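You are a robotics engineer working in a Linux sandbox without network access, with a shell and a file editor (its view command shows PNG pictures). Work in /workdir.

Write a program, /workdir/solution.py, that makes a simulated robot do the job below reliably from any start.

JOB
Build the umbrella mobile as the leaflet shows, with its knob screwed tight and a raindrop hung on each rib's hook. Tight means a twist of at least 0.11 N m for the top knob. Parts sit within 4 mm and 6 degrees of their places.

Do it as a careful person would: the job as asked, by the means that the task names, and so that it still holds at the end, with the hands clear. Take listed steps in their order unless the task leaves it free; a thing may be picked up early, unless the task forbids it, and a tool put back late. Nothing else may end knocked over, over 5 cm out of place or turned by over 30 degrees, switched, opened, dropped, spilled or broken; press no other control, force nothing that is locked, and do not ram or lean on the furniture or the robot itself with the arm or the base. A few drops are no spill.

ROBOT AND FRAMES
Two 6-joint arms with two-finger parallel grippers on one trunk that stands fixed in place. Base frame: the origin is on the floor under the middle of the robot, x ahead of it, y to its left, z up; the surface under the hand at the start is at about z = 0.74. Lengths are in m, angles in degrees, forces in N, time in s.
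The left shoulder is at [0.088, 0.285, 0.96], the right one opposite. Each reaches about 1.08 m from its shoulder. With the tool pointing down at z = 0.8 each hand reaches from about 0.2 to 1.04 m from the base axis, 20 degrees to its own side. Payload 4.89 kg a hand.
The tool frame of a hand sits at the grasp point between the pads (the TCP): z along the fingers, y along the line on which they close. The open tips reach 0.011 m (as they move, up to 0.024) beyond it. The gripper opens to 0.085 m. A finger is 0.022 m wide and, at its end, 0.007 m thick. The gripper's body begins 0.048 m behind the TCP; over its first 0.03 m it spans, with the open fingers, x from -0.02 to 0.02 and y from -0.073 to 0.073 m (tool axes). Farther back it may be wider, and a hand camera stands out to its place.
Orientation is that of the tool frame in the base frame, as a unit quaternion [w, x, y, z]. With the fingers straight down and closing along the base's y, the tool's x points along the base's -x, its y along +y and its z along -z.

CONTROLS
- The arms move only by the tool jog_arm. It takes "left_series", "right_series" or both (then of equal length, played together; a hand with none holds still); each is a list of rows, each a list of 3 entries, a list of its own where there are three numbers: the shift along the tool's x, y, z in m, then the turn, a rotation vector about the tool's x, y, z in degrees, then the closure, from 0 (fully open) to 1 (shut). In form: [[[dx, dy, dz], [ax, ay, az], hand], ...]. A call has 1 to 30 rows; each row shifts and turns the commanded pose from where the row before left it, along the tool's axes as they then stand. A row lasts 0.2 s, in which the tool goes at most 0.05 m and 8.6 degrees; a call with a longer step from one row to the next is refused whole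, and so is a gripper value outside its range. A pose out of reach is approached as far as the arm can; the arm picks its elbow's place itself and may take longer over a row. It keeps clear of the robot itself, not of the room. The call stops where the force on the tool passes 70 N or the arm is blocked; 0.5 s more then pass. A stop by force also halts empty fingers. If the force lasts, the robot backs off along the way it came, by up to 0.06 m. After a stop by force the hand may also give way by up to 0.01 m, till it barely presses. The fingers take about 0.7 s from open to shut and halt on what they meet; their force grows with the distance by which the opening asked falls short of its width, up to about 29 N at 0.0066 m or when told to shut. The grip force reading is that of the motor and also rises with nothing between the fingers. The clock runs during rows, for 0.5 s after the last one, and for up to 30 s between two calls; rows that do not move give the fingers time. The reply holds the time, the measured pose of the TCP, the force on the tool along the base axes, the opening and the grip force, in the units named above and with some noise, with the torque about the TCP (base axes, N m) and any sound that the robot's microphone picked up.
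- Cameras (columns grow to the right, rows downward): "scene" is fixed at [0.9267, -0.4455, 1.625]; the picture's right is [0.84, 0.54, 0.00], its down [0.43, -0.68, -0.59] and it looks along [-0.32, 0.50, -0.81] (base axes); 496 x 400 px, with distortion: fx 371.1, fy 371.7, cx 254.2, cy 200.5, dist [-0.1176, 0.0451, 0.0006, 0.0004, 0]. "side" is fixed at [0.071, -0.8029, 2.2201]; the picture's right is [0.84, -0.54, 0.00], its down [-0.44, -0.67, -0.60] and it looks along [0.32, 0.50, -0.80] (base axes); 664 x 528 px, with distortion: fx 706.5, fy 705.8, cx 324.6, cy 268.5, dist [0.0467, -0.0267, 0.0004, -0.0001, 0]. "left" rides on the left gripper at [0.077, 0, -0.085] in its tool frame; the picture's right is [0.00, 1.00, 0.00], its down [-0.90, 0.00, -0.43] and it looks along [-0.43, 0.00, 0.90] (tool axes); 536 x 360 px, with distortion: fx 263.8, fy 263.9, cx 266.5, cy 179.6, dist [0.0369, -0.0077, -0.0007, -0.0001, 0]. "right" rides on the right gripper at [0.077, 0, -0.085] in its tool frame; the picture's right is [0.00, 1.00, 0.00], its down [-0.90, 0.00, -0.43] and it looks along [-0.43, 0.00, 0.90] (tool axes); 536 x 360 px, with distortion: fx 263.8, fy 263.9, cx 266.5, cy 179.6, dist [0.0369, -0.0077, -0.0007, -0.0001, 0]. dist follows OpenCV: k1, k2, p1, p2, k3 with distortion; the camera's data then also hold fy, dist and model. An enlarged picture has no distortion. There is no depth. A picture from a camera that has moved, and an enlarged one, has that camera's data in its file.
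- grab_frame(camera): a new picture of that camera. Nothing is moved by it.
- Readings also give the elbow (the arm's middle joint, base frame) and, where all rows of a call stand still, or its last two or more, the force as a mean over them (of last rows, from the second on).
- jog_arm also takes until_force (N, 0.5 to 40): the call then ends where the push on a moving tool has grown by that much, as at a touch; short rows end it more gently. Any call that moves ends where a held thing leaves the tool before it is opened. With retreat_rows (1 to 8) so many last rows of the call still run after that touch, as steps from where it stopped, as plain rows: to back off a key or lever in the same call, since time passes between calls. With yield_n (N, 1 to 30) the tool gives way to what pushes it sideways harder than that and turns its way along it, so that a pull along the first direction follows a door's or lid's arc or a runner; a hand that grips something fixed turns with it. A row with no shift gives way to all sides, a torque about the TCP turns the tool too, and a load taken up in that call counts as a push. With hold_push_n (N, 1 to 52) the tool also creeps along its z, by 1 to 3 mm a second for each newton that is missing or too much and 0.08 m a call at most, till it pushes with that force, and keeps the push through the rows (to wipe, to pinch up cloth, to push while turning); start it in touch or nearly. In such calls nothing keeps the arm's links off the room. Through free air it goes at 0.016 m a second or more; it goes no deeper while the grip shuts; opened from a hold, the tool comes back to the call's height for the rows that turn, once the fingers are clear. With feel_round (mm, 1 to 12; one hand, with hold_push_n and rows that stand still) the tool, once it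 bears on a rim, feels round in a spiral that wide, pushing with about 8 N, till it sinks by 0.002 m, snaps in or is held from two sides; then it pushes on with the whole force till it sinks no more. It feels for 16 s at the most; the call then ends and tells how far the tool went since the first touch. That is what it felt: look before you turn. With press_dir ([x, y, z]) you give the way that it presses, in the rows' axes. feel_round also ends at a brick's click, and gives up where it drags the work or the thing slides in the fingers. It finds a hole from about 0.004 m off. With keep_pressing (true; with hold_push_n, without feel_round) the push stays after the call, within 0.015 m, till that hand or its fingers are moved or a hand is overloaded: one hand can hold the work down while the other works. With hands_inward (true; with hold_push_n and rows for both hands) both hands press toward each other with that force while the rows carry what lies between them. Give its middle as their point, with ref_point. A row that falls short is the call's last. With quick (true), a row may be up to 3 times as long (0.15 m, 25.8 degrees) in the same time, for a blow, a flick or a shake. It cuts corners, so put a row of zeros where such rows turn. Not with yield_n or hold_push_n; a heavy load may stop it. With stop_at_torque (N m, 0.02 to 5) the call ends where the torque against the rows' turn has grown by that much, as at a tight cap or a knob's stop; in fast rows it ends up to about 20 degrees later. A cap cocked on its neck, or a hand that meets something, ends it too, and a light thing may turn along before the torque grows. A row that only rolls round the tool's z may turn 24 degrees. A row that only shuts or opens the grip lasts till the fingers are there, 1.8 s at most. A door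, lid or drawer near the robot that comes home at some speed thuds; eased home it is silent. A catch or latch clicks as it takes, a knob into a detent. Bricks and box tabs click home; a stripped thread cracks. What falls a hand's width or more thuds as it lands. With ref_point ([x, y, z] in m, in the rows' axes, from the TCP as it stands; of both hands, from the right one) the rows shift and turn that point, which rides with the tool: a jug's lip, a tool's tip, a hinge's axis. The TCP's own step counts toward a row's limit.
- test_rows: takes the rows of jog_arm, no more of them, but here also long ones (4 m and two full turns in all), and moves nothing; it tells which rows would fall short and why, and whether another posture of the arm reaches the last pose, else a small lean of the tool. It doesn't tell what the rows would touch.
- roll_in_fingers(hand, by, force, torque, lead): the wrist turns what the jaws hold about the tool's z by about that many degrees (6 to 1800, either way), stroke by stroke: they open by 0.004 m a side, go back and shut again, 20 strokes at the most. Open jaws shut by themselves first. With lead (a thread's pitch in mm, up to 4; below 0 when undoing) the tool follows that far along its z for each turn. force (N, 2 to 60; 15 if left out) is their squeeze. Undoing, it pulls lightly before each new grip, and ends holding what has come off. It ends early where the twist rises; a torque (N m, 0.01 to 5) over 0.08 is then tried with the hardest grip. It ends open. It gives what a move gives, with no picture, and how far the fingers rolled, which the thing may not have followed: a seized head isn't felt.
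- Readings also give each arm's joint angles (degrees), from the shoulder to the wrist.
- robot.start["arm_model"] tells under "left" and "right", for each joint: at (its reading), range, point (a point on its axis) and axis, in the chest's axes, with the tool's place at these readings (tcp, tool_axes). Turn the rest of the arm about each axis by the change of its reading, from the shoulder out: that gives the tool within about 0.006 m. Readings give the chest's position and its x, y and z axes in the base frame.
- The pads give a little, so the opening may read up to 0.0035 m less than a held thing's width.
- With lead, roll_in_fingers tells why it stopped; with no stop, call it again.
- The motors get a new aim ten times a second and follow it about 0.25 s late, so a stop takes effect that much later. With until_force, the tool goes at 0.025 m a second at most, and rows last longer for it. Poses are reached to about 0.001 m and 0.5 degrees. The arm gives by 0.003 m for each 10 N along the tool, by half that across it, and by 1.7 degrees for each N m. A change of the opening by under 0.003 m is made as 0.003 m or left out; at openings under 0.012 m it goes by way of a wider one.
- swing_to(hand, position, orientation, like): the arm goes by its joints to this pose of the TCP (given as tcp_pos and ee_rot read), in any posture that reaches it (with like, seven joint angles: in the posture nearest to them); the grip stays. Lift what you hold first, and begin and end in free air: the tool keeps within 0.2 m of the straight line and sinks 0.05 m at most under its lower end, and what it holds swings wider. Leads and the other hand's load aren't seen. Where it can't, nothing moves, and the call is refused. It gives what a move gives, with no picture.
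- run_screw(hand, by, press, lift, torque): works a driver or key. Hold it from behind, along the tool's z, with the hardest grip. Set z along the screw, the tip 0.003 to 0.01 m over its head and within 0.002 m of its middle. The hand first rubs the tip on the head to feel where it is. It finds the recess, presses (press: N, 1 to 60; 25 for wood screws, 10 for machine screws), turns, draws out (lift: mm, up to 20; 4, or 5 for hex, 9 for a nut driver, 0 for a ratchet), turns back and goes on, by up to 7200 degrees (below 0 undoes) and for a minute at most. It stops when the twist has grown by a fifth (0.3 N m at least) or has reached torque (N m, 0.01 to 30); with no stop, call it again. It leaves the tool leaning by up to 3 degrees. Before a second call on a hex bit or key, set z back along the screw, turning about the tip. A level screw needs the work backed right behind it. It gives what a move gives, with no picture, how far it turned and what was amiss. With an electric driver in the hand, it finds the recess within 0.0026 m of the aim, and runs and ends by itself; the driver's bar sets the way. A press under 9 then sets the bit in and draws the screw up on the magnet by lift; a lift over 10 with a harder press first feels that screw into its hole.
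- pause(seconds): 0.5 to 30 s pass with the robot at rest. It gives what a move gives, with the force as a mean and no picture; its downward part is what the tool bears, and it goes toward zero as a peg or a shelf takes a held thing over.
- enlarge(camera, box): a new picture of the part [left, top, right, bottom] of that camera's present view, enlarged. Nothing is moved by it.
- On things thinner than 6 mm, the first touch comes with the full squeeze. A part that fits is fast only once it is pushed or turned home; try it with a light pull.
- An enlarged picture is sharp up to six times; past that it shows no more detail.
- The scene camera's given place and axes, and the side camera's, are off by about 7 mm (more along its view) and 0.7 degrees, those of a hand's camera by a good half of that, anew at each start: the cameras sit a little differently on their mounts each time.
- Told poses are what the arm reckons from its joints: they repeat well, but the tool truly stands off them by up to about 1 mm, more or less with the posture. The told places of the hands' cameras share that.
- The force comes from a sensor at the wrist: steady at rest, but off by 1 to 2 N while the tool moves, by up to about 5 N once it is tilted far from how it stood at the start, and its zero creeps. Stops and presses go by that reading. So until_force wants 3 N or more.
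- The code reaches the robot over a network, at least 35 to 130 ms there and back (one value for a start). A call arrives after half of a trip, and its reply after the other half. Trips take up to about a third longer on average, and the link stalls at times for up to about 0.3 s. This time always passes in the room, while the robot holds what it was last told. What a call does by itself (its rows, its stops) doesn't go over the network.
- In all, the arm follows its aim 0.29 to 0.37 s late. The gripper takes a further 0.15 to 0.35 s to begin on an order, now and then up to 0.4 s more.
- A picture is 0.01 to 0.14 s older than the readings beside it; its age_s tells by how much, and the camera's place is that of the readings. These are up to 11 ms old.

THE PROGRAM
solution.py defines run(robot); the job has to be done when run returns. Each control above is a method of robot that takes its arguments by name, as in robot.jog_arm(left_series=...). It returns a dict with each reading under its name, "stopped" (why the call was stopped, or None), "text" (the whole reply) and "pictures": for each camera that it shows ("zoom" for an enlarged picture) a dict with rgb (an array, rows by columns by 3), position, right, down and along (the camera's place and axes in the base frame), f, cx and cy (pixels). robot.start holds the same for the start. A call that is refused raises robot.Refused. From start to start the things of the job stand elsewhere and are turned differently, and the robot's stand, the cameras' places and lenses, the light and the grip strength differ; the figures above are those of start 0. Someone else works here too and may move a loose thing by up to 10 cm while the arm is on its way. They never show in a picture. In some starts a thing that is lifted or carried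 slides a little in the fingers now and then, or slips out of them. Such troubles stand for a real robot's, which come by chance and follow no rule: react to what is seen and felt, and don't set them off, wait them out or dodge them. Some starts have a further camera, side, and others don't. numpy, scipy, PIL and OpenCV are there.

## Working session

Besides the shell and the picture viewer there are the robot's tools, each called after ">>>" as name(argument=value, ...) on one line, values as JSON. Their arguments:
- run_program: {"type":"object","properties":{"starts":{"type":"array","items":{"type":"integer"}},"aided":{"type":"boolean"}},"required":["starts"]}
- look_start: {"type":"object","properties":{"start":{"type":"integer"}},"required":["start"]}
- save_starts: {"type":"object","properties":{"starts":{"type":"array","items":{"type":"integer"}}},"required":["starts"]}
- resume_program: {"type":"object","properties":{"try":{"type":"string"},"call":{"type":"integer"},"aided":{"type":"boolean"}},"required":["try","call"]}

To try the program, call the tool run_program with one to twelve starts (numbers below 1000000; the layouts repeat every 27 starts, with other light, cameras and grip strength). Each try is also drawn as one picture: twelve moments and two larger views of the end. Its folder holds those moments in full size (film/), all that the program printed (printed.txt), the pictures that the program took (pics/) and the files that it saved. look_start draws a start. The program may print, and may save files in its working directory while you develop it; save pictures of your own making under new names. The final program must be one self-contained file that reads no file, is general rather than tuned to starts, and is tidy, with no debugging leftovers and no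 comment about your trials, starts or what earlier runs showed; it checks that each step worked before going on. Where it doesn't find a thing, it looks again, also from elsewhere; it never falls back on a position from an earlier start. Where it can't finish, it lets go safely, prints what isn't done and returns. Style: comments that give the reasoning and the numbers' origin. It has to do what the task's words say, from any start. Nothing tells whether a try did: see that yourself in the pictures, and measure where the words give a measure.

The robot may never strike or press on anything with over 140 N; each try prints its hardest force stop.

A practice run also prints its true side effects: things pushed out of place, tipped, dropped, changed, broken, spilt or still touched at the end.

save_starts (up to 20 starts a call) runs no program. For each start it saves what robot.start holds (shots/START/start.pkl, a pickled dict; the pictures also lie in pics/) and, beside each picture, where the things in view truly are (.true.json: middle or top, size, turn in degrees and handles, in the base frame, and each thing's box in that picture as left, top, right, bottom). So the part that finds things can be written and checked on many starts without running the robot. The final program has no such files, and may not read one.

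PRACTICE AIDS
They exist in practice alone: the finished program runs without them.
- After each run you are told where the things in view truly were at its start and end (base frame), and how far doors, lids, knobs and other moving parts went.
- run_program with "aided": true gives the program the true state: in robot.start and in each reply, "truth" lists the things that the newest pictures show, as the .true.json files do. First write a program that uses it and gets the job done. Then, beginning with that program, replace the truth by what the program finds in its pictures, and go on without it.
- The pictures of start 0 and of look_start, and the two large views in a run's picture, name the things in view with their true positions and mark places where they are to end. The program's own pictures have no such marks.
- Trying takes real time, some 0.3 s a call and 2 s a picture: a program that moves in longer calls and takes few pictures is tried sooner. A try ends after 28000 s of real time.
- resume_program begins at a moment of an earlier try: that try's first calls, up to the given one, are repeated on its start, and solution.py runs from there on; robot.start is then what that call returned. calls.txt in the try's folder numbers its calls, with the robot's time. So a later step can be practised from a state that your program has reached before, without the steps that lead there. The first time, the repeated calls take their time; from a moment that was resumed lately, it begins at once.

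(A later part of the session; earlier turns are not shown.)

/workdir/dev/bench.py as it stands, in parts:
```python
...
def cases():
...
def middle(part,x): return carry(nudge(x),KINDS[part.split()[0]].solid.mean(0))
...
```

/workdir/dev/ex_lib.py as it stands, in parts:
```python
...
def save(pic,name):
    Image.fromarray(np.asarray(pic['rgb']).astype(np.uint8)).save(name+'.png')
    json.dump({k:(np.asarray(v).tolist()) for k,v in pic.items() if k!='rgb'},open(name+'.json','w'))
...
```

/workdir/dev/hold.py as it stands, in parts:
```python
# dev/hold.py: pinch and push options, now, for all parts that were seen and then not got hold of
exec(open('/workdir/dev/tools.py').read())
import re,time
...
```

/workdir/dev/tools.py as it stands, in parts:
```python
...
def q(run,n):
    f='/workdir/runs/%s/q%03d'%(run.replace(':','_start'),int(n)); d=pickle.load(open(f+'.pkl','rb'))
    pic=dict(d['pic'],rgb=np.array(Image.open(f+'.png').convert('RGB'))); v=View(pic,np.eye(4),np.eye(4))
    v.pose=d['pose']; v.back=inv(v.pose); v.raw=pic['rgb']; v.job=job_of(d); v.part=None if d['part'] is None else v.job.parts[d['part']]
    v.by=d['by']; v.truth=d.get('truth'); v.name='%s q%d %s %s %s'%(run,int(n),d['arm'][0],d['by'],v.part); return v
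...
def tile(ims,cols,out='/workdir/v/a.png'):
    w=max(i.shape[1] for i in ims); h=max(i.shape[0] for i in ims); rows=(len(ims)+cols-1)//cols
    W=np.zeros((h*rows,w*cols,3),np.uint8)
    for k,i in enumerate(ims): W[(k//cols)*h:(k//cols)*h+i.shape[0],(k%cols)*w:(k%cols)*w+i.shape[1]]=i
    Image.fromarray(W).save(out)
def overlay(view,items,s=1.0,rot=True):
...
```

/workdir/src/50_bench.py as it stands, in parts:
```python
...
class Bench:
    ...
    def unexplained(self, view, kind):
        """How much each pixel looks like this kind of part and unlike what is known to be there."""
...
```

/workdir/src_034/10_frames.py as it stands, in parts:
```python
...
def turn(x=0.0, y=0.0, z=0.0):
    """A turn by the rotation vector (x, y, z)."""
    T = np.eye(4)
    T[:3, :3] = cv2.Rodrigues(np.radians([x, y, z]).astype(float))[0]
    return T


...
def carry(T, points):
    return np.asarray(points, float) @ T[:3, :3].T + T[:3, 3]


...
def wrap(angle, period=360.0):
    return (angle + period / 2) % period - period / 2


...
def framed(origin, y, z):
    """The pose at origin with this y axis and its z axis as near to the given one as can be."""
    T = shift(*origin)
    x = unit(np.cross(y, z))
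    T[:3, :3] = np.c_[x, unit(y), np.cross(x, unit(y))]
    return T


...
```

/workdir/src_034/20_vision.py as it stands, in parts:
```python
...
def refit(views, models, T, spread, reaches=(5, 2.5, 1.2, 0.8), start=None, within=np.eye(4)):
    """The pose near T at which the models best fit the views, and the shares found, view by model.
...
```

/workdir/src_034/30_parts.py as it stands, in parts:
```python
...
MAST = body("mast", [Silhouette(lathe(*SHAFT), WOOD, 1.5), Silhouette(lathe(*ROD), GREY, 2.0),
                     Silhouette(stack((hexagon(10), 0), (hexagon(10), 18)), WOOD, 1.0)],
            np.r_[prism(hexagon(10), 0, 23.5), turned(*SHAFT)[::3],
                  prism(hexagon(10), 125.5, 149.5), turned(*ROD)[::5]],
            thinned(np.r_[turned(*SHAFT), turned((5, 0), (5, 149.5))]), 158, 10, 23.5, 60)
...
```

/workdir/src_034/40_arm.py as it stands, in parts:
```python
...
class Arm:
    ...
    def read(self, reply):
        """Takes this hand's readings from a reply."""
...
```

```bash
cd /workdir; cat src/30_parts.py
```

```text
# ---------------------------------------------------------------------------
# The kit. Sizes are in mm, measured in enlarged pictures of the parts; the
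# colour ranges leave room for shade, colour cast and overexposure.
# ---------------------------------------------------------------------------

def ngon(n, radius, first=0.0):
    a = np.radians(first + np.arange(n) * 360 / n)
    return radius * np.c_[np.cos(a), np.sin(a)]


def hexagon(across_flats):
    """With flats facing along x."""
    return ngon(6, across_flats / np.sqrt(3), 30)


def box(length, width, x=0.0, y=0.0):
    return np.array([(-1, -1), (1, -1), (1, 1), (-1, 1)]) * [length / 2, width / 2] + [x, y]


def mirrored(half):
    return np.r_[half, np.array(half)[::-1] * (-1, 1)]


def stack(*layers):
    """The corners of a body from its layers, each a polygon and a height."""
    return np.concatenate([np.c_[corners, np.full(len(corners), z)] for corners, z in layers])


def lathe(*profile):
    return stack(*[(ngon(32, radius), z) for radius, z in profile])


def filled(corners, spacing, inset=0.0):
    """A grid of points within a polygon."""
    points = np.stack(np.meshgrid(*map(np.arange, corners.min(0), corners.max(0), [spacing] * 2)), -1).reshape(-1, 2)
    return points[[cv2.pointPolygonTest(np.float32(corners), tuple(point), True) >= inset for point in points]]


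def prism(corners, low, high, spacing=2.0):
    """Points (m) all over an upright prism."""
    rim = flat_outline(corners, LEVEL, None, spacing * 0.75).points[:, :2] / MM
    face = filled(corners, spacing)
    walls = [(rim, z) for z in np.linspace(low, high, int((high - low) / spacing) + 1)]
    return stack((face, low), *walls, (face, high)) * MM


def turned(*profile):
    """Points (m) all over a body of revolution, whose profile runs upward."""
    radii, heights = np.array(profile, float).T
    walls = [(np.interp(z, heights, radii), z) for z in np.linspace(heights[0], heights[-1], int(np.ptp(heights)) + 1)]
    return np.r_[lathe(*walls), stack(*[(filled(ngon(32, radii[i]), 2.5), heights[i]) for i in (0, -1)])] * MM


BLUE = Paint(br=(0.2, 9), bg=(-0.08, 9))
WOOD = Paint(br=(-1.2, -0.25), rg=(0.0, 0.6))
PALE_WOOD = Paint(br=(-0.75, 0.05), rg=(-0.06, 0.4))
RED = Paint(rg=(0.62, 9))
WOOD_OR_RED = Paint(br=(-9, -0.25), rg=(0.0, 9))
YELLOW = Paint(rg=(-0.12, 0.5), bg=(-9, -0.62), gleams=True)
GREEN = Paint(rg=(-9, -0.08), bg=(-9, -0.45))
GREY = Paint(rg=(-0.11, 0.3), bg=(-0.35, 0.15))

LEVEL = np.eye(4)
DOWN = np.diag([-1.0, 1.0, -1.0, 1.0])      # the tool with its fingers straight down


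@dataclass
class Board:
    """One of the three things that stand on the table. Its origin is on its top."""
    height: float
    corners: np.ndarray
    outline: object
    patches: list         # its look from above, for search; one that is listed twice counts double
    solid: np.ndarray     # points all over it


# The base is a puddle with a collar for the mast at its origin; x points to its narrow end.
_a = np.radians(np.arange(0, 360, 3))
PUDDLE = ngon(120, 1) * (88 + 8.9 * np.cos(2 * _a) + 6.03 * np.cos(3 * _a) - 5.06 * np.sin(3 * _a))[:, None]
DUCK_SLOTS = [(46, -42), (-48, -42)]
SPLASH_SLOTS = [(52, 34), (-52, 34)]
BASE_TOP = joined(flat_outline(PUDDLE, LEVEL, BLUE, 2.5),
                  *[flat_outline(box(length, 5.7, *slot), LEVEL, BLUE, hole=True)
                    for length, slots in ((25.8, DUCK_SLOTS), (15.8, SPLASH_SLOTS)) for slot in slots])
MAST_STORE, CAP_STORE, KNOB_STORE = (-66, 79), (-43.4, 17.4), (0.7, 79.7)
TRAY, RACK = box(200, 216), box(230, 220)
BOARDS = {
    "base": Board(22, PUDDLE, BASE_TOP, [(BLUE, 0, PUDDLE)],
                  np.r_[prism(PUDDLE, -22, 0, 2.5), prism(ngon(12, 17.1), 0, 14)]),
    "tray": Board(20, TRAY, Silhouette(stack((TRAY, 0), (TRAY, -20)), WOOD, 3.0),
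                  [(WOOD, 0, TRAY), (WOOD, 0, TRAY),
                   (YELLOW, 8, ngon(16, 22) + CAP_STORE), (GREEN, 14, ngon(16, 12) + KNOB_STORE)],
                  np.r_[prism(TRAY, -20, 0, 2.5), prism(ngon(12, 15.5) + MAST_STORE, 0, 11)]),
    "rack": Board(8, RACK, Silhouette(stack((RACK, 0), (RACK, -8)), WOOD, 3.0),
                  [(WOOD_OR_RED, 0, RACK), (RED, 45, box(70, 200, 18)), (BLUE, 32, box(28, 200, -78))],
                  np.r_[prism(RACK, -8, 0, 2.5), prism(box(50, 220, -78), 0, 14, 2.5),
                        prism(box(26, 220, -8), 0, 34, 2.5)]),
}


@dataclass(eq=False)
class Kind:
    """A kind of part, described with z up as it stands in the mobile."""
    name: str
    models: list          # what a camera sees of it
    solid: np.ndarray     # points all over it
    probes: tuple         # points on it and just off it, for match
    axes: np.ndarray      # the directions in which fingers can close on it
    grips: list           # tool poses from which it can be built in
    width: float          # between the pads in those grips, mm
    depth: float          # how far it goes in, mm
    period: int           # a turn about z after which it looks the same
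    aspects: list         # its pose as it is and, if that looks much the same, upside down

    @property
    def flat(self):
        return self.width == 4

    def alike(self, A, B):
        """Whether it fills the same place, to 4 mm and 12 degrees, at both poses."""
        between, middle = inv(A) @ B, self.solid.mean(0)
        return (np.linalg.norm(carry(between, middle) - middle) < 4 * MM and between[2, 2] > np.cos(np.radians(12))
                and (self is MAST or abs(wrap(yaw_of(between), self.period)) < 12))


def grips(tcp, yaws, pitches=(0, 12, -12, 25, -25)):
    """Grips from above, with the tool also leaning about the middle of the pads."""
    return [turn(z=yaw) @ at(*tcp) @ DOWN @ about([0, 0, 0.015], turn(y=pitch)) @ turn(z=side)
            for pitch in pitches for yaw in yaws for side in (0, 180)]


def plate(name, corners, paint, tcp, period, tab=None, hole=None):
    """A part of 4 mm plywood in its x-z plane: painted faces, a bare tab (middle, width, length) below."""
    corners, standing = np.array(corners, float), turn(x=90)
    faces = [joined(*[flat_outline(rim, at(y=y) @ standing, paint, 1.0, hole=rim is hole)
                      for rim in (corners, hole) if rim is not None]) for y in (-2, 2)]
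    pieces = [corners] + ([box(tab[1], tab[2], tab[0], -tab[2] / 2)] if tab else [])
    solid = carry(standing, np.concatenate([prism(piece, -2, 2) for piece in pieces]))
    inside = filled(corners, np.sqrt(cv2.contourArea(np.float32(corners)) / 100), 1)
    if hole is not None:
        inside = inside[np.linalg.norm(inside - hole.mean(0), axis=1) > 8]
    beside = (faces[0].points + 3.5 * MM * faces[0].outward)[::4] * [1, 0, 1]
    probes = carry(standing, stack((inside, 0)) * MM), beside
    axes = np.r_[[(0, 1, 0)], carry(standing, stack((ngon(36, 1)[:18], 0)))]
    depth = tab[2] if tab else 0
    return Kind(name, [Slab(*faces, (0, 1, 0))], solid, probes, axes, grips(tcp, [0]), 4, depth, period, [LEVEL])


def body(name, models, solid, probes, tcp_height, width, depth, period):
    """A part that is hexagonal or round about z."""
    yaws, heights = range(0, 180, period), models[0].points[:, 2]
    upside_down = about([0, 0, (heights.min() + heights.max()) / 2], turn(x=180))
    return Kind(name, models, solid, probes, np.array([turn(z=yaw)[:3, 0] for yaw in yaws]),
                grips((0, 0, tcp_height), [yaw + 90 for yaw in yaws]), width, depth, period, [LEVEL, upside_down])


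def thinned(solid):
    """Probes for a body of one colour: a hundred points just under its surface, and none beside it."""
    return 0.1 * solid.mean(0) + 0.9 * solid[::len(solid) // 100], np.zeros((0, 3))


# The fingertips end 24.5 mm beyond the TCP. The grips put them about 4 mm over the shoulder of a
# plate, 8 mm over a drop's hole and just over the underside of cap and knob.

# Ducks and splashes: origin on the shoulder, in the middle of the tab.
DUCK = plate("duck", [(-15.2, 0), (15.2, 0), (19.7, 4.5), (20.7, 9.5), (18.4, 15), (13.7, 18.6), (17, 21), (18.8, 23.6),
                      (26.9, 26.5), (18.7, 29.3), (16.9, 32.9), (14.2, 34.7), (11, 35.3), (7.8, 34.7), (5.1, 32.9),
                      (3.3, 30.2), (2.7, 27), (4.2, 21.6), (-2.5, 21.9), (-8.9, 20.9), (-14.2, 18.5), (-25.8, 24.9),
                      (-20.7, 9.1), (-19.3, 3.8)], YELLOW, (1, 0, 30), 360, tab=(0, 24, 11.5))
SPLASH = plate("splash", mirrored([(13.6, 0), (15.3, 9.5), (23.3, 27.3), (22, 28.8), (8.7, 19.9), (1.2, 36)]),
               GREY, (0, 0, 32), 180, tab=(0, 14, 11.5))

# A rib: origin where the mast's axis meets the hub's top; x toward the hook.
RIB = plate("rib", [(8, 0), (32, 0), (36, -6), (46, -15), (60, -10), (74, -13), (84, -25), (115, -25), (116, -17.5),
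                    (113, -17.5), (110, -21), (88, -21), (86.5, -10.5), (82.5, -0.7), (76.5, 7.8), (68, 15.7),
                    (58, 22.1), (47.5, 26.5), (35, 29.2), (22, 30), (8, 30)],
            RED, (27, 0, 29.5), 360, tab=(17.5, 13.4, 16))

# A drop: origin in the middle of its lower edge. It hangs across the middle of its rib's hook.
DROP = plate("drop", mirrored([(7, 0), (12, 3.2), (15.7, 8.5), (17, 14.5), (16.6, 19), (1.2, 66)]),
             BLUE, (0, 0, 71), 180, hole=ngon(8, 7.9, 22.5) + (0, 30.7))
HOOK = (103.5, 0, -21)
ON_HOOK = at(*HOOK) @ at(z=-38) @ turn(z=90)

# The mast: origin at its foot, a hexagon. The shaft carries another for the hub, then a threaded rod.
SHAFT, ROD = [(8, 23.5), (8, 125.5)], [(3, 149.5), (3, 203.5)]
MAST = body("mast", [Silhouette(lathe(*SHAFT), WOOD, 1.5), Silhouette(lathe(*ROD), GREY, 2.0),
                     Silhouette(stack((hexagon(10), 0), (hexagon(10), 18)), WOOD, 1.0)],
            np.r_[prism(hexagon(10), 0, 23.5), turned(*SHAFT)[::3],
                  prism(hexagon(10), 125.5, 149.5), turned(*ROD)[::5]],
            thinned(np.r_[turned(*SHAFT), turned((5, 0), (5, 149.5))]), 158, 10, 23.5, 60)

# The hub: origin on its top, which has six slots; the underside is plain. Only these two faces are pale.
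HUB_FACE = joined(flat_outline(hexagon(56), LEVEL, PALE_WOOD, 1.0),
                  *[flat_outline(box(15.2, 5.7, 17.5), turn(z=a), PALE_WOOD, 1.0, hole=True)
                    for a in range(0, 360, 60)])
HUB_RIM = flat_outline(hexagon(63), LEVEL, None, 5).points
HUB = body("hub", [Slab(flat_outline(hexagon(56), at(z=-24), PALE_WOOD, 1.0), HUB_FACE, (0, 0, 1))],
           prism(hexagon(56), -24, 0), (stack((filled(hexagon(56), 5, 1.5), 0)) * MM, HUB_RIM), 8, 56, 78, 60)


def knurl(name, profile, paint, holes, tcp_height, width, depth):
    """Cap or knob: origin on the underside, in the bore, which shows at the heights given as holes."""
    bores = [flat_outline(ngon(16, 3.4), at(z=z), paint, 0.9, hole=True) for z in holes]
    solid = turned(*profile)
    probes = thinned(solid)[0], stack((ngon(24, width / 2 + 5), solid[:, 2].mean() / MM)) * MM
    return body(name, [Silhouette(lathe(*profile), paint, bores=bores)], solid, probes, tcp_height, width, depth, 15)


CAP = knurl("cap", [(21.8, 0), (21.8, 8.3), (14, 12.8), (4, 14.3)], YELLOW, (0, 14.3), 23.5, 43, 23)
KNOB = knurl("knob", [(8, 0), (11, 2), (13.3, 7), (13.4, 17), (9.9, 23.3), (6.4, 25.2)], GREEN, (0,), 28.5, 25.5, 9)
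# From whatever side, the knob's outline is within 1.5 mm of this ball's.
BALL = Silhouette(lathe(*ngon(24, 14.2, -90)[:13]), GREEN)

# Heights over the base's top.
MAST_FOOT, HUB_TOP, CAP_SEAT, KNOB_SEAT = -9.5, 140, 171.5, 185


@dataclass(eq=False)
class Part:
    """One piece of the kit, and how far it has come."""
    kind: Kind
    number: int
    holder: str               # "tray" or "rack"
    store: np.ndarray         # its pose in the holder
    frame: str                # "base", or "top" for what the mast carries
    site: np.ndarray          # its pose in that frame, once built in
    state: str = "stored"     # or "held", "placed", "built", "lost", "loose"
    pose: np.ndarray = None   # in the tool's frame while held; else where it was last known to be
    play: tuple = None        # how far it may sit off that pose in the fingers, in the tool's axes
    jams: int = 0             # how often it has not gone home
    misses: int = 0           # how often it has not been got hold of where it lies

    def __str__(self):
        return f"{self.kind.name} {self.number or ''}".strip()


def kit():
    """The parts in the order of building. Opposite ribs follow each other, which keeps the mast upright."""
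    spokes = [at(z=HUB_TOP) @ turn(z=a) for a in (0, 180, 60, 240, 120, 300)]
    return [
        *[Part(DUCK, i + 1, "tray", at(68.5, -82 + 46 * i), "base", at(*slot)) for i, slot in enumerate(DUCK_SLOTS)],
        *[Part(SPLASH, i + 1, "tray", at(68.5, 9.5 + 46 * i), "base", at(*slot))
          for i, slot in enumerate(SPLASH_SLOTS)],
        Part(MAST, 0, "tray", at(*MAST_STORE, -12.5), "base", at(z=MAST_FOOT)),
        Part(HUB, 0, "tray", at(-52, -68, 24), "top", at(z=HUB_TOP)),
        *[Part(RIB, i + 1, "rack", at(-25.2, -90 + 36 * i, 35) @ turn(y=3.4), "top", spoke)
          for i, spoke in enumerate(spokes)],
        Part(CAP, 0, "tray", at(*CAP_STORE, 0.5), "top", at(z=CAP_SEAT)),
        Part(KNOB, 0, "tray", at(*KNOB_STORE), "top", at(z=KNOB_SEAT)),
        *[Part(DROP, i + 1, "rack", at(-78.2, -90 + 36 * i, 0.3), "top", spoke @ ON_HOOK)
          for i, spoke in enumerate(spokes)],
    ]
```

```bash
cd /workdir; cat src/20_vision.py
```

```text
# ---------------------------------------------------------------------------
# Vision. Every part has a face of one colour and a known outline. The outline
# is laid into the picture, the nearest border of that colour is sought along
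# each normal, and the pose is solved for by least squares.
# ---------------------------------------------------------------------------

class View:
    """An enlarged, hence undistorted, picture with the camera's pose."""

    def __init__(self, picture, offset, mount):
        axes = np.array([picture[k] for k in ("right", "down", "along")], float).T
        self.told = shift(*picture["position"])
        self.told[:3, :3] = Rotation.from_matrix(axes).as_matrix()
        self.pose = offset @ self.told @ mount
        self.back = inv(self.pose)
        self.f = float(picture["f"])
        self.centre = np.array([picture["cx"], picture["cy"]], float)
        self.rgb = cv2.GaussianBlur(np.asarray(picture["rgb"], np.float32), (0, 0), 0.7)
        # The level at which a camera overexposes lies between 190 and 255; here it is always 255.
        self.rgb *= 255 / max(np.percentile(self.rgb.max(-1), 99.9), 190)
        self.size = np.array(self.rgb.shape[1::-1])

    def displace(self, step):
        self.pose = shift(*step) @ self.pose
        self.back = inv(self.pose)

    def pixels(self, points):
        """Where points, given in the camera's frame, lie in the picture."""
        return self.centre + self.f * points[..., :2] / np.maximum(points[..., 2:], 0.01)

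    def project(self, points):
        return self.pixels(carry(self.back, points))

    def shows(self, pixels, margin=2):
        return np.all((pixels >= margin) & (pixels <= self.size - 1 - margin), axis=-1)

    def under(self, image, points):
        """What an image of this picture's size holds where these points lie."""
        u, v = np.moveaxis(np.clip(self.project(points) + 0.5, 0, self.size - 1).astype(int), -1, 0)
        return image[v, u]

    def covered(self, points, spacing):
        """The pixels that a body covers, given as points on its surface this far (mm) apart."""
        mask = np.zeros(self.size[::-1], np.uint8)
        pixels = self.project(points)
        u, v = np.round(pixels[self.shows(pixels, 0)]).astype(int).T
        mask[v, u] = 1
        reach = int(spacing * MM * self.f / max(np.median(carry(self.back, points)[:, 2]), 0.1)) + 1
        return cv2.dilate(mask, np.ones((2 * reach + 1, 2 * reach + 1), np.uint8)) > 0

    def small_blobs(self, mask, point, area):
        """The mask, faded in its blobs that are larger than this area (mm2) at the point's distance."""
        blobs = ndimage.label(mask > 0.3)[0]
        sizes = np.bincount(blobs.ravel()) * (np.linalg.norm(point - place(self.pose)) / self.f / MM) ** 2
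        return mask * np.r_[1, np.minimum(area / sizes[1:], 1) ** 2][blobs]

    def colours(self, pixels):
        return cv2.remap(self.rgb, pixels.astype(np.float32), None, cv2.INTER_LINEAR,
                         borderMode=cv2.BORDER_REPLICATE)


def tint(rgb):
    """Red and blue against green, which shade leaves alone, and the brightness; all as logs."""
    r, g, b = np.moveaxis(np.log(rgb + 12.0), -1, 0)
    return np.stack([r - g, b - g, (r + g + b) / 3], -1)


class Paint:
    """A colour, as ranges of red against green, blue against green and blue against red."""

    def __init__(self, rg=(-9, 9), bg=(-9, 9), br=(-9, 9), gleams=False):
        self.low, self.high = np.array([rg, bg, br], float).T
        self.gleams = gleams

    def tone(self, rgb):
        """The tint, as it would be without glare."""
        t = tint(rgb)
        if self.gleams:
            # Glare on yellow drives red and green to their limit, and leaves blue only a little short of it.
            washed_out = (rgb[..., :2].min(-1) > 240) & (t[..., 1] < -0.08)
            t[washed_out, 1] = np.minimum(t[washed_out, 1], -0.8)
        return t

    def member(self, rgb):
        """From 0 outside the ranges to 1 inside them, softly over about twice the grain."""
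        t = self.tone(rgb)
        t[..., 2] = t[..., 1] - t[..., 0]
        return np.clip(0.5 + np.minimum(t - self.low, self.high - t).min(-1) / 0.12, 0, 1)

    def likeness(self, lines):
        """As member, narrowed to the tone that the inner halves of these lines have in this light."""
        like, t = self.member(lines), self.tone(lines)
        half = lines.shape[1] // 2
        inner = t[:, :half][like[:, :half] > 0.5]
        if len(inner) < 10:
            return 0 * like
        return like * np.exp(-0.5 * np.sum(((t - np.median(inner, 0)) / [0.25, 0.25, 0.7]) ** 2, -1))


class Outline:
    """Points along the border of a face, with the border's direction and the way out of the face."""

    def __init__(self, points, along, outward, paint):
        self.points, self.along, self.outward, self.paint = points, along, outward, paint

    def seen_from(self, eye):
        return self


def flat_outline(corners, frame, paint, spacing=1.5, hole=False, skip=()):
    """The outline of a polygon (mm) in the x-y plane of frame, less the sides named in skip."""
    corners = np.asarray(corners, float)
    ends = np.roll(corners, -1, axis=0)
    area = np.sum(corners[:, 0] * ends[:, 1] - corners[:, 1] * ends[:, 0])
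    side = np.sign(area) * (-1 if hole else 1)
    points, along = [], []
    for i, (a, b) in enumerate(zip(corners, ends)):
        n = 0 if i in skip else int(round(np.linalg.norm(b - a) / spacing))
        for s in (np.arange(n) + 0.5) / max(n, 1):
            points.append([*(a + s * (b - a)) * MM, 0])
            along.append([*unit(b - a), 0])
    along = np.array(along)
    outward = side * np.cross(along, [0, 0, 1])
    R = frame[:3, :3]
    return Outline(carry(frame, points), along @ R.T, outward @ R.T, paint)


def joined(*outlines):
    fields = [np.concatenate([getattr(o, k) for o in outlines]) for k in ("points", "along", "outward")]
    return Outline(*fields, outlines[0].paint)


class Slab:
    """A part with two parallel faces. The one toward the camera is the one seen."""

    def __init__(self, back, front, normal):
        self.faces, self.normal, self.paint = (back, front), np.array(normal), front.paint
        self.points = np.concatenate([back.points, front.points])

    def seen_from(self, eye):
        return self.faces[int((eye - self.points.mean(0)) @ self.normal > 0)]


class Silhouette:
    """A convex body, given by its corners (mm). Its outline depends on where it is seen from."""

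    def __init__(self, corners, paint, spacing=1.0, bores=(), behind=False):
        self.points, self.paint, self.spacing = np.asarray(corners, float) * MM, paint, spacing * MM
        self.bores = bores                  # the outlines of holes in its ends: they tell which way is up
        self.sign = -1 if behind else 1     # behind: the paint is not the body's, but that of what it hides

    def seen_from(self, eye):
        """The outline runs along the convex hull of the corners as this eye sees them."""
        middle = self.points.mean(0)
        ahead = unit(middle - eye)
        across = np.linalg.svd(ahead[None])[2][1:]
        rays = self.points - eye
        flat = 1000 * (rays @ across.T) / (rays @ ahead)[:, None]
        rim = self.points[cv2.convexHull(flat.astype(np.float32), returnPoints=False)[:, 0]]
        sides = np.roll(rim, -1, axis=0) - rim
        lengths = np.linalg.norm(sides, axis=1)
        ends = np.cumsum(lengths)
        walked = np.arange(0, ends[-1], self.spacing)
        i = np.searchsorted(ends, walked)
        along = unit(sides)[i]
        points = rim[i] + along * (walked - ends[i] + lengths[i])[:, None]
        outward = unit(np.cross(along, points - eye))
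        outward *= self.sign * np.sign(np.sum(outward * (points - middle), axis=1))[:, None]
        return joined(Outline(points, along, outward, self.paint),
                      *[bore for bore in self.bores if ahead[2] * np.sign(middle[2] - bore.points[0, 2]) > 0.3])


def normals_in_picture(view, T, outline):
    """An outline's pixels and outward normals; T is the part's pose in the camera's frame."""
    at = view.pixels(carry(T, outline.points))
    along = unit(view.pixels(carry(T, outline.points + 1e-4 * outline.along)) - at)
    out = view.pixels(carry(T, outline.points + 1e-4 * outline.outward)) - at
    normal = along[:, ::-1] * [1, -1]
    return at, normal * np.sign(np.sum(normal * out, axis=1))[:, None]


def find_borders(view, at, normal, paint, reach):
    """How far out along each normal the paint ends (pixels), and how clearly (0 to 1)."""
    steps = np.arange(-reach - 5, reach + 6)
    line = at[:, None] + steps[None, :, None] * normal[:, None]
    side = normal[:, None, ::-1] * [1, -1]
    rgb = (view.colours(line) + view.colours(line + side) + view.colours(line - side)) / 3
    like = paint.likeness(rgb) * view.shows(line)
    slope = np.linalg.norm(rgb[:, 2:] - rgb[:, :-2], axis=-1)
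    contrast = slope / (np.linalg.norm(rgb[:, 1:-1], axis=-1) + 30)
    k = np.arange(5, len(steps) - 5)
    here, before, after = slope[:, k - 1], slope[:, k - 2], slope[:, k]
    inside = np.maximum(like[:, k - 2], like[:, k - 3])
    outside = np.minimum(like[:, k + 2], like[:, k + 3])
    # A step of 12 % over two pixels is well above the grain and counts in full.
    score = np.minimum(contrast[:, k - 1] / 0.12, 1) * np.maximum(inside - 0.8 * outside, 0)
    score *= (here >= before) & (here > after) & view.shows(line[:, k + 3])
    best = np.argmax(score * np.exp(-0.5 * (steps[k] / (0.8 * reach)) ** 2), axis=1)
    pick = np.arange(len(at)), best
    bend = np.minimum(before[pick] - 2 * here[pick] + after[pick], -1e-6)
    return steps[k][best] + np.clip(0.5 * (before[pick] - after[pick]) / bend, -0.5, 0.5), score[pick]


def fit(sights, poses, spread, reaches=(6, 3, 1.5, 0.8), start=None):
    """Fits outlines to pictures.

    sights lists (view, outline) pairs; poses(x) gives, for each, the part's pose in the
    camera's frame. spread says how far each unknown may lie from zero, reaches how far
    (mm) borders are sought in each round. Returns x and, for each sight, the share of
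    the outline that was found where x puts it.
    """
    spread = np.asarray(spread, float)
    x = np.zeros(len(spread)) if start is None else np.array(start, float)
    for reach in reaches:
        found = []
        for (view, model), T in zip(sights, poses(x)):
            outline = model.seen_from(place(inv(T)))
            at, normal = normals_in_picture(view, T, outline)
            scale = view.f * MM / max(np.median(carry(T, outline.points)[:, 2]), 0.02)
            offset, score = find_borders(view, at, normal, outline.paint, int(max(reach * scale, 3)))
            found.append((view, outline.points, at + offset[:, None] * normal, normal, score, scale))

        def misses(x):
            return [np.sum((view.pixels(carry(T, points)) - border) * normal, axis=1)
                    for (view, points, border, normal, _, _), T in zip(found, poses(x))]

        for tight in (1.0, 0.6, 0.35, 0.35):
            miss = misses(x)
            # Points far off are other edges and get no say. Neighbours share their errors,
            # so a point is trusted to about a pixel only, not to the tenth that it repeats to.
            weight = np.concatenate([s[4] / (1 + (m / max(0.5 * tight * reach * s[5], 0.7)) ** 2) ** 2
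                                     for s, m in zip(found, miss)])
            miss = np.concatenate(miss)
            J = np.stack([np.concatenate(misses(x + 1e-3 * e)) - miss for e in np.eye(len(x))], 1) / 1e-3
            H = J.T @ (weight[:, None] * J) + np.diag(spread ** -2)
            x = x - np.linalg.solve(H, J.T @ (weight * miss) + x / spread ** 2)
    shares = [np.mean((s[4] > 0.25) & (np.abs(m) < max(0.25 * s[5], 1.0))) for s, m in zip(found, misses(x))]
    return x, np.array(shares)


def refit(views, models, T, spread, reaches=(5, 2.5, 1.2, 0.8), start=None, within=np.eye(4)):
    """The pose near T at which the models best fit the views, and the shares found, view by model.

    spread holds how far it may shift (mm) and turn (degrees), in T's axes; zero holds it fixed.
    within gives the models' pose in T, or one for each, and start a first guess at the change.
    """
    free = np.flatnonzero(spread)
    within = np.broadcast_to(within, (len(models), 4, 4))

    def moved(x):
        return T @ nudge(np.eye(6)[:, free] @ x)

    def poses(x):
        now = moved(x)
        return [view.back @ now @ inner for view in views for inner in within]

    x, shares = fit([(view, model) for view in views for model in models], poses,
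                    np.asarray(spread)[free], reaches, None if start is None else np.asarray(start)[free])
    return moved(x), shares.reshape(len(views), -1)


def evidence(views, models, T, shares):
    """Weighs poses that show different outlines: points found count for a pose, points missing against it."""
    eyes = [carry(inv(T), place(view.pose)) for view in views]
    sizes = np.array([[len(model.seen_from(eye).points) for model in models] for eye in eyes])
    # Up to a quarter of a wrong outline can fall on other edges by chance.
    return np.sum((shares - 0.25) * sizes)


def search(view, patches, plane, half, cell, yaws):
    """Where in a plane a pattern of coloured patches best matches the picture, with no first guess.

    patches lists (paint, height in mm over the plane, corners in mm). The picture is laid flat at each
    patch's height, in cells of the given size up to half from the plane's origin. A patch scores by its
    paint inside it, less that in a band round it. Returns a pose for each yaw, the best one first.
    """
    steps = np.arange(-int(half / cell), int(half / cell) + 1) * cell
    cells = grid(steps, steps).transpose(1, 0, 2)       # x along the rows, as in a picture
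    maps = []
    for paint, height, _ in patches:
        at = view.project(carry(plane @ shift(z=height * MM), cells))
        maps.append((paint.member(view.colours(at)) * view.shows(at)).astype(np.float32))
    k = int(max(np.linalg.norm(corners, axis=1).max() for _, _, corners in patches) * MM / cell) + 5
    found = []
    for yaw in yaws:
        score = 0
        for flat, (_, _, corners) in zip(maps, patches):
            inside = np.zeros((2 * k + 1, 2 * k + 1), np.uint8)
            turned = corners @ turn(z=yaw)[:2, :2].T * MM / cell + k
            cv2.fillPoly(inside, [np.round(turned * 16).astype(np.int32)], 1, shift=4)
            band = cv2.dilate(inside, np.ones((7, 7), np.uint8)) - inside
            stencil = (inside / inside.sum() - band / band.sum()).astype(np.float32)
            score = score + cv2.filter2D(flat, -1, stencil, borderType=cv2.BORDER_CONSTANT) / len(patches)
        found.append((score.max(), plane @ upright(cells[np.unravel_index(score.argmax(), score.shape)], yaw)))
    return [T for _, T in sorted(found, key=lambda option: -option[0])]


def match(views, masks, probes, weights, around, rng, keep=40):
    """Poses, in any attitude, that lay a part on the masks of all views at once, best first.

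    probes are points of the part, with weights above zero, and points just off it, with weights
    below. Random poses around the given place are scored, and the best ones climb on in ever
    smaller random steps.
    """
    middle = probes[weights > 0].mean(0)

    def score(R, p):
        points = (probes - middle) @ R.transpose(0, 2, 1) + p[:, None]
        return sum(view.under(mask, points) @ weights for view, mask in zip(views, masks)) / len(views)

    R, p = Rotation.random(4000, random_state=rng).as_matrix(), around + rng.normal(0, 7 * MM, (4000, 3))
    best = np.argsort(-score(R, p))[:keep]
    R, p = R[best], p[best]
    for step in np.geomspace(1, 0.15, 16):
        change = rng.normal(0, step, (keep, 40, 6)) * (np.arange(40) > 0)[:, None]
        turns = Rotation.from_rotvec(15 * change[..., 3:].reshape(-1, 3), degrees=True).as_matrix()
        R, p = turns @ np.repeat(R, 40, axis=0), (p[:, None] + 5 * MM * change[..., :3]).reshape(-1, 3)
        scores = score(R, p)
        best = 40 * np.arange(keep) + scores.reshape(keep, 40).argmax(1)
        R, p = R[best], p[best]
    return [framed(p[i], R[i, :, 1], R[i, :, 2]) @ shift(*-middle) for i in np.argsort(-scores[best])]
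```

```bash
cd /workdir; cat dev/tools.py; cat > /tmp/m.py <<'E'
exec(open('/workdir/dev/tools.py').read())
QUIET=True
ims=[]
for n in (40,41,42,43,44,45,46,47,48):
    v=q('034:224',n); m=v.job.unexplained(v,MAST)
    ims.append(np.uint8(np.clip(v.rgb,0,255))[::-1,::-1].copy())
    ims.append(np.uint8(np.repeat(m[::-1,::-1,None],3,2)*255))
ims=[cv2.resize(i,None,fx=0.6,fy=0.6) for i in ims]
tile(ims,6)
E
python3 /tmp/m.py
```

```text
import json,glob,os,sys,pickle,time
from PIL import Image
for _f in sorted(glob.glob('/workdir/src/*.py')): exec(compile(open(_f).read(),_f,'exec'))
np.set_printoptions(precision=2,suppress=True,linewidth=170)
QUIET=False
def log(*a):
    if not QUIET: print(*['%.3g'%x if isinstance(x,(float,np.floating)) else x for x in a])
def P(T): return '[%.4f %.4f %.4f yaw %.2f]' % (*place(T), yaw_of(T))
class _R:
    Refused=KeyError
    start=dict(pictures={k: dict(f=1, cx=1, cy=1, rgb=np.zeros((2, 2, 3))) for k in ('left', 'right')})
    for k in ('left', 'right'): start.update({k + '_ee_rot': [0, 0, 1, 0], k + '_tcp_pos': [0, 0, 0], k + '_force': [0, 0, 0], k + '_grip_width': 0})
def job_of(d):
    job=Job(_R()); vars(job).update(d['job']); vars(job.left).update(d['left']); vars(job.right).update(d['right'])
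    for p, (state, pose, play) in zip(job.parts, d['parts']): p.state, p.pose, p.play = state, pose, play
    for a, i in zip(job.arms, d['loads']): a.load = None if i is None else job.parts[i]
    return job
def q(run,n):
    f='/workdir/runs/%s/q%03d'%(run.replace(':','_start'),int(n)); d=pickle.load(open(f+'.pkl','rb'))
    pic=dict(d['pic'],rgb=np.array(Image.open(f+'.png').convert('RGB'))); v=View(pic,np.eye(4),np.eye(4))
    v.pose=d['pose']; v.back=inv(v.pose); v.raw=pic['rgb']; v.job=job_of(d); v.part=None if d['part'] is None else v.job.parts[d['part']]
    v.by=d['by']; v.truth=d.get('truth'); v.name='%s q%d %s %s %s'%(run,int(n),d['arm'][0],d['by'],v.part); return v
def rect(view,T,x0,x1,y0,y1,ppm,grid=5,label=10):
    """picture of plane (x,y) of frame T, mm ranges; y up"""
    xs=x0+(np.arange(int((x1-x0)*ppm))+.5)/ppm; ys=y1-(np.arange(int((y1-y0)*ppm))+.5)/ppm
    X,Y=np.meshgrid(xs,ys); P=carry(T,np.stack([X,Y,0*X],-1)*MM)
    im=cv2.remap(view.raw,view.project(P).astype(np.float32),None,cv2.INTER_CUBIC)
    if grid:
        for gx in np.arange(np.ceil(x0/grid)*grid,x1,grid):
            for gy in np.arange(np.ceil(y0/grid)*grid,y1,grid):
                cv2.circle(im,(int((gx-x0)*ppm),int((y1-gy)*ppm)),1,(255,255,255) if (gx%label or gy%label) else (0,255,255),-1)
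            if gx%label==0: cv2.putText(im,'%d'%gx,(int((gx-x0)*ppm)-8,12),0,0.4,(255,0,255),1)
        for gy in np.arange(np.ceil(y0/label)*label,y1,label): cv2.putText(im,'%d'%gy,(0,int((y1-gy)*ppm)+4),0,0.4,(255,0,255),1)
    return im
def tile(ims,cols,out='/workdir/v/a.png'):
    w=max(i.shape[1] for i in ims); h=max(i.shape[0] for i in ims); rows=(len(ims)+cols-1)//cols
    W=np.zeros((h*rows,w*cols,3),np.uint8)
    for k,i in enumerate(ims): W[(k//cols)*h:(k//cols)*h+i.shape[0],(k%cols)*w:(k%cols)*w+i.shape[1]]=i
    Image.fromarray(W).save(out)
def overlay(view,items,s=1.0,rot=True):
    im=cv2.resize(view.raw,None,fx=s,fy=s,interpolation=cv2.INTER_CUBIC)
    for T,m in items:
        Tc=inv(view.pose)@T; o=m.seen_from(place(inv(Tc)))
        for u in view.pixels(carry(Tc,o.points)):
            u=(u+.5)*s-.5
            if abs(u).max()<1e4: cv2.circle(im,(int(u[0]*16),int(u[1]*16)),12,(255,0,255),-1,cv2.LINE_AA,4)
    im=im[::-1,::-1].copy() if rot else im
    cv2.putText(im,view.name,(3,12),0,0.45,(255,255,0),1)
    return im
```

View /workdir/v/a.png

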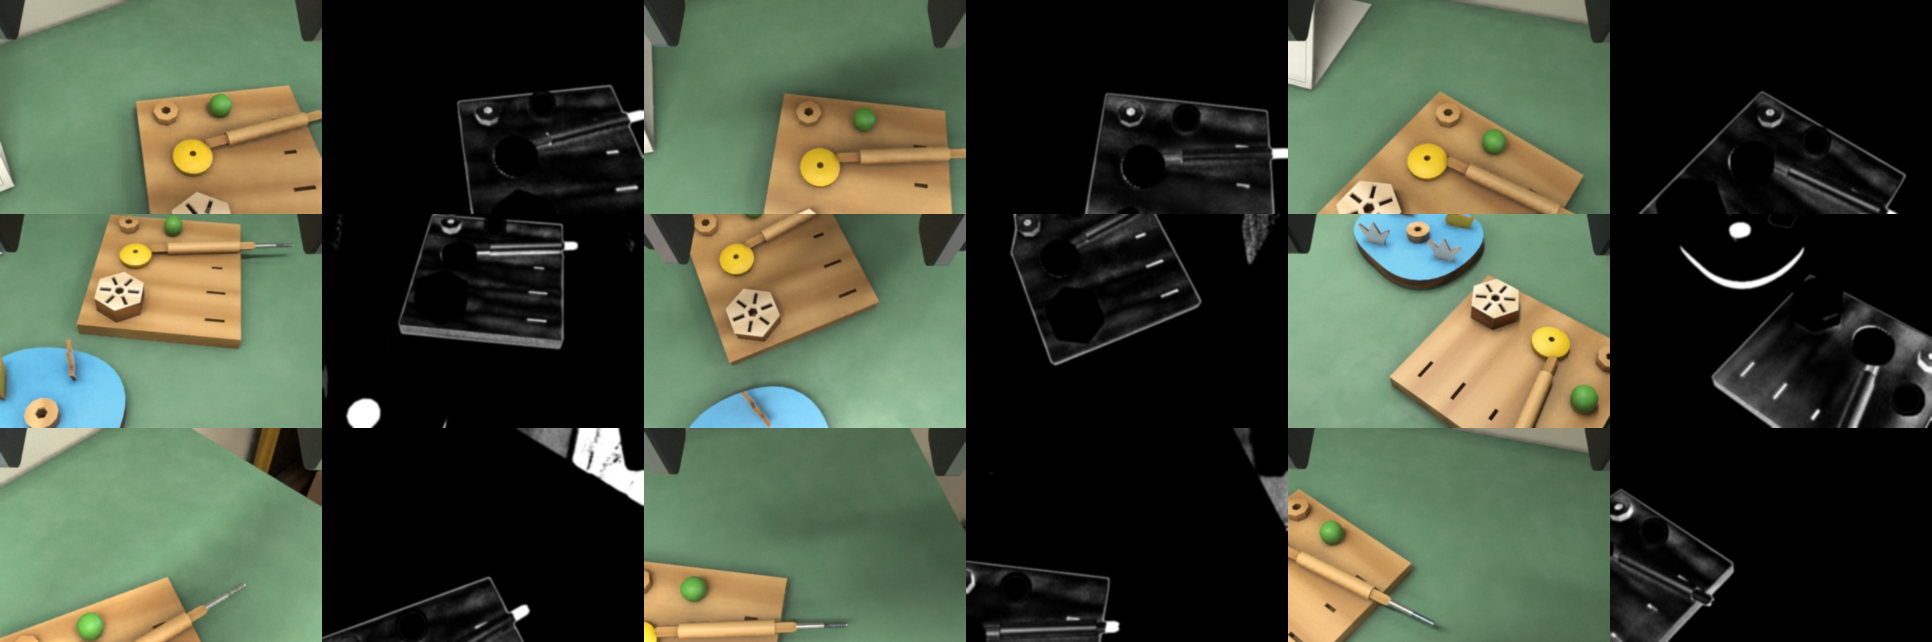

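```bash
cd /workdir; rm -rf src_036; cp -r src src_036; cat > /tmp/mb.py <<'E'
exec(open('/workdir/dev/bench.py').read().split("if __name__")[0])
QUIET=True; cv2.setNumThreads(1)
C=[c for c in cases() if c[2]=='mast']
for c in C: print(c[0],c[1],c[3],middle(c[2],c[4]),c[5],c[6])
E
python3 /tmp/mb.py; grep -l "mast has been dropped\|mast has slipped" runs/*/log.txt
```

```text
021:82 50 [ 0.74 -0.01  0.77] [ 0.82 -0.01  0.76] 0.741 53
027:137 41 [ 0.78 -0.05  0.77] [ 0.77 -0.05  0.77] 0.824 44
027:146 49 [0.7  0.01 0.77] [ 0.76 -0.08  0.75] 0.794 52
027:147 50 [ 0.79 -0.14  0.77] [ 0.8  -0.17  0.84] 0.886 53
029:164 73 [0.76 0.01 0.77] [0.71 0.06 0.77] 0.731 76
029:166 49 [0.68 0.   0.77] [0.73 0.11 0.75] 0.724 52
034:219 52 [ 0.67 -0.22  0.77] [ 0.67 -0.22  0.84] 0.69 55
034:224 42 [ 0.97 -0.15  0.77] [0.69 0.35 0.78] 0.0 210
034:224 45 [ 0.77 -0.15  0.77] [0.69 0.35 0.78] 0.0 210
034:224 48 [ 0.97 -0.35  0.77] [0.69 0.35 0.78] 0.0 210
034:224 51 [0.97 0.05 0.77] [0.69 0.35 0.78] 0.449 210
034:224 57 [ 0.77 -0.35  0.77] [0.69 0.35 0.78] 0.0 210
034:224 60 [0.77 0.05 0.77] [0.69 0.35 0.78] 0.0 210
034:224 63 [ 0.57 -0.15  0.77] [0.69 0.35 0.78] 0.0 210
034:224 66 [ 0.97 -0.55  0.77] [0.69 0.35 0.78] 0.0 210
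034:224 69 [0.97 0.25 0.77] [0.69 0.35 0.78] 0.189 210
034:224 75 [ 0.57 -0.35  0.77] [0.69 0.35 0.78] 0.0 210
034:224 78 [0.57 0.05 0.77] [0.69 0.35 0.78] 0.0 210
034:224 81 [ 0.77 -0.55  0.77] [0.69 0.35 0.78] 0.0 210
034:224 84 [0.77 0.25 0.77] [0.69 0.35 0.78] 0.0 210
034:224 87 [ 0.57 -0.55  0.77] [0.69 0.35 0.78] 0.0 210
034:224 90 [0.57 0.25 0.77] [0.69 0.35 0.78] 0.0 210
034:224 93 [ 0.37 -0.15  0.77] [0.69 0.35 0.78] 0.0 210
034:224 96 [0.97 0.45 0.77] [0.69 0.35 0.78] 0.355 210
034:224 102 [ 0.37 -0.35  0.77] [0.69 0.35 0.78] 0.0 210
034:224 105 [0.37 0.05 0.77] [0.69 0.35 0.78] 0.0 210
034:224 108 [0.77 0.45 0.77] [0.69 0.35 0.78] 0.443 210
034:224 114 [ 0.37 -0.55  0.77] [0.69 0.35 0.78] 0.0 210
034:224 117 [0.37 0.25 0.77] [0.69 0.35 0.78] 0.0 210
034:224 120 [0.57 0.45 0.77] [0.69 0.35 0.78] 0.0 210
034:224 123 [0.37 0.45 0.77] [0.69 0.35 0.78] 0.0 210
034:224 129 [0.82 0.21 0.77] [0.69 0.35 0.78] 0.0 210
034:224 132 [0.82 0.01 0.77] [0.69 0.35 0.78] 0.0 210
034:224 135 [0.82 0.41 0.77] [0.69 0.35 0.78] 0.0 210
034:224 138 [0.62 0.21 0.77] [0.69 0.35 0.78] 0.0 210
034:224 141 [0.82 0.61 0.77] [0.69 0.35 0.78] 0.0 210
034:224 144 [0.62 0.01 0.77] [0.69 0.35 0.78] 0.0 210
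034:224 147 [0.62 0.41 0.77] [0.69 0.35 0.78] 0.0 210
034:224 150 [ 0.82 -0.19  0.77] [0.69 0.35 0.78] 0.0 210
034:224 153 [ 0.62 -0.19  0.77] [0.69 0.35 0.78] 0.236 210
034:224 159 [0.62 0.61 0.77] [0.69 0.35 0.78] 0.0 210
034:224 162 [0.42 0.21 0.77] [0.69 0.35 0.78] 0.0 210
034:224 165 [0.42 0.01 0.77] [0.69 0.35 0.78] 0.0 210
034:224 168 [0.42 0.41 0.77] [0.69 0.35 0.78] 0.0 210
034:224 171 [ 0.82 -0.39  0.77] [0.69 0.35 0.78] 0.0 210
034:224 174 [0.42 0.61 0.77] [0.69 0.35 0.78] 0.0 210
034:224 177 [ 0.42 -0.19  0.77] [0.69 0.35 0.78] 0.0 210
034:224 180 [ 0.62 -0.39  0.77] [0.69 0.35 0.78] 0.0 210
034:224 183 [ 0.42 -0.39  0.77] [0.69 0.35 0.78] 0.0 210
034:224 189 [0.82 0.21 0.77] [0.69 0.35 0.78] 0.0 210
034:224 192 [0.82 0.01 0.77] [0.69 0.35 0.78] 0.0 210
034:224 195 [0.82 0.41 0.77] [0.69 0.35 0.78] 0.0 210
034:224 198 [0.62 0.21 0.77] [0.69 0.35 0.78] 0.0 210
034:224 201 [0.82 0.61 0.77] [0.69 0.35 0.78] 0.0 210
034:224 204 [0.62 0.01 0.77] [0.69 0.35 0.78] 0.0 210
034:224 207 [0.62 0.41 0.77] [0.69 0.35 0.78] 0.392 210
034:224 213 [ 0.82 -0.19  0.77] [0.69 0.35 0.78] 0.0 210
034:224 216 [ 0.62 -0.19  0.77] [0.69 0.35 0.78] 0.245 210
034:224 222 [0.62 0.61 0.77] [0.69 0.35 0.78] 0.0 210
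034:224 225 [0.42 0.21 0.77] [0.69 0.35 0.78] 0.0 210
034:224 228 [0.42 0.01 0.77] [0.69 0.35 0.78] 0.0 210
034:224 231 [0.42 0.41 0.77] [0.69 0.35 0.78] 0.0 210
034:224 234 [ 0.82 -0.39  0.77] [0.69 0.35 0.78] 0.0 210
034:224 237 [0.42 0.61 0.77] [0.69 0.35 0.78] 0.0 210
034:224 240 [ 0.42 -0.19  0.77] [0.69 0.35 0.78] 0.0 210
034:224 243 [ 0.62 -0.39  0.77] [0.69 0.35 0.78] 0.0 210
034:224 246 [ 0.42 -0.39  0.77] [0.69 0.35 0.78] 0.0 210
034:226 63 [0.71 0.06 0.77] [0.82 0.08 0.75] 0.724 66
034:228 65 [0.67 0.02 0.77] [0.72 0.09 0.78] 0.373 68
034:228 74 [0.72 0.09 0.77] [0.72 0.09 0.78] 0.598 77
034:228 83 [0.72 0.09 0.77] [0.72 0.1  0.78] 0.757 86
034:228 92 [0.72 0.1  0.77] [0.72 0.1  0.78] 0.773 95
runs/020_start61/log.txt
runs/020_start63/log.txt
runs/020_start65/log.txt
runs/021_start82/log.txt
runs/027_start137/log.txt
runs/027_start146/log.txt
runs/027_start147/log.txt
runs/029_start164/log.txt
runs/029_start166/log.txt
runs/034_start219/log.txt
runs/034_start224/log.txt
runs/034_start226/log.txt
runs/034_start228/log.txt
```

```bash
cd /workdir; cat > /tmp/m2.py <<'E'
exec(open('/workdir/dev/tools.py').read())
QUIET=True
V={n:q('034:224',n) for n in list(range(40,49))+[55,56,57]}
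print([t for t in (V[40].truth or []) ][:1])
best=None
views=[V[k] for k in (43,46,47,48,40,41,42)]
for yaw in np.arange(0,360,2.):
  for L in (0.1017,):
    d=turn(z=yaw)[:3,0]
    T=framed(np.array([0.873,-0.264,0.768])-d*L,np.cross(d,(0,0,1)),d)
    if abs(wrap(yaw+13,90))>3: continue
    T,s=refit(views,MAST.models,T,(4,4,8,4,4,0))
    print(yaw,s.mean(0))
    if best is None or s.mean()>best[0]: best=s.mean(),T,s
_,T,s=best; print(s); np.save('/tmp/T224.npy',T); print(carry(T,MAST.solid.mean(0)),MAST.solid.mean(0))
tile([overlay(v,[(T,m) for m in MAST.models],0.9) for v in views[:6]],3)
E
python3 /tmp/m2.py
```

```text
[]
74.0 [0.17 0.02 0.  ]
76.0 [0.12 0.06 0.  ]
78.0 [0.19 0.05 0.  ]
80.0 [0.19 0.04 0.  ]
164.0 [0. 0. 0.]
166.0 [0. 0. 0.]
168.0 [0. 0. 0.]
170.0 [0.01 0.   0.  ]
254.0 [0.26 0.24 0.1 ]
256.0 [0.27 0.22 0.13]
258.0 [0.22 0.24 0.3 ]
260.0 [0.24 0.23 0.24]
344.0 [0.02 0.   0.  ]
346.0 [0.01 0.01 0.01]
348.0 [0.   0.01 0.  ]
350.0 [0.01 0.01 0.01]
[[0.02 0.61 0.1 ]
 [0.19 0.47 0.  ]
 [0.31 0.38 0.44]
 [0.23 0.22 0.15]
 [0.14 0.   0.44]
 [0.43 0.   0.65]
 [0.25 0.   0.35]]
[ 0.88 -0.26  0.77] [ 0.   -0.    0.09]
```

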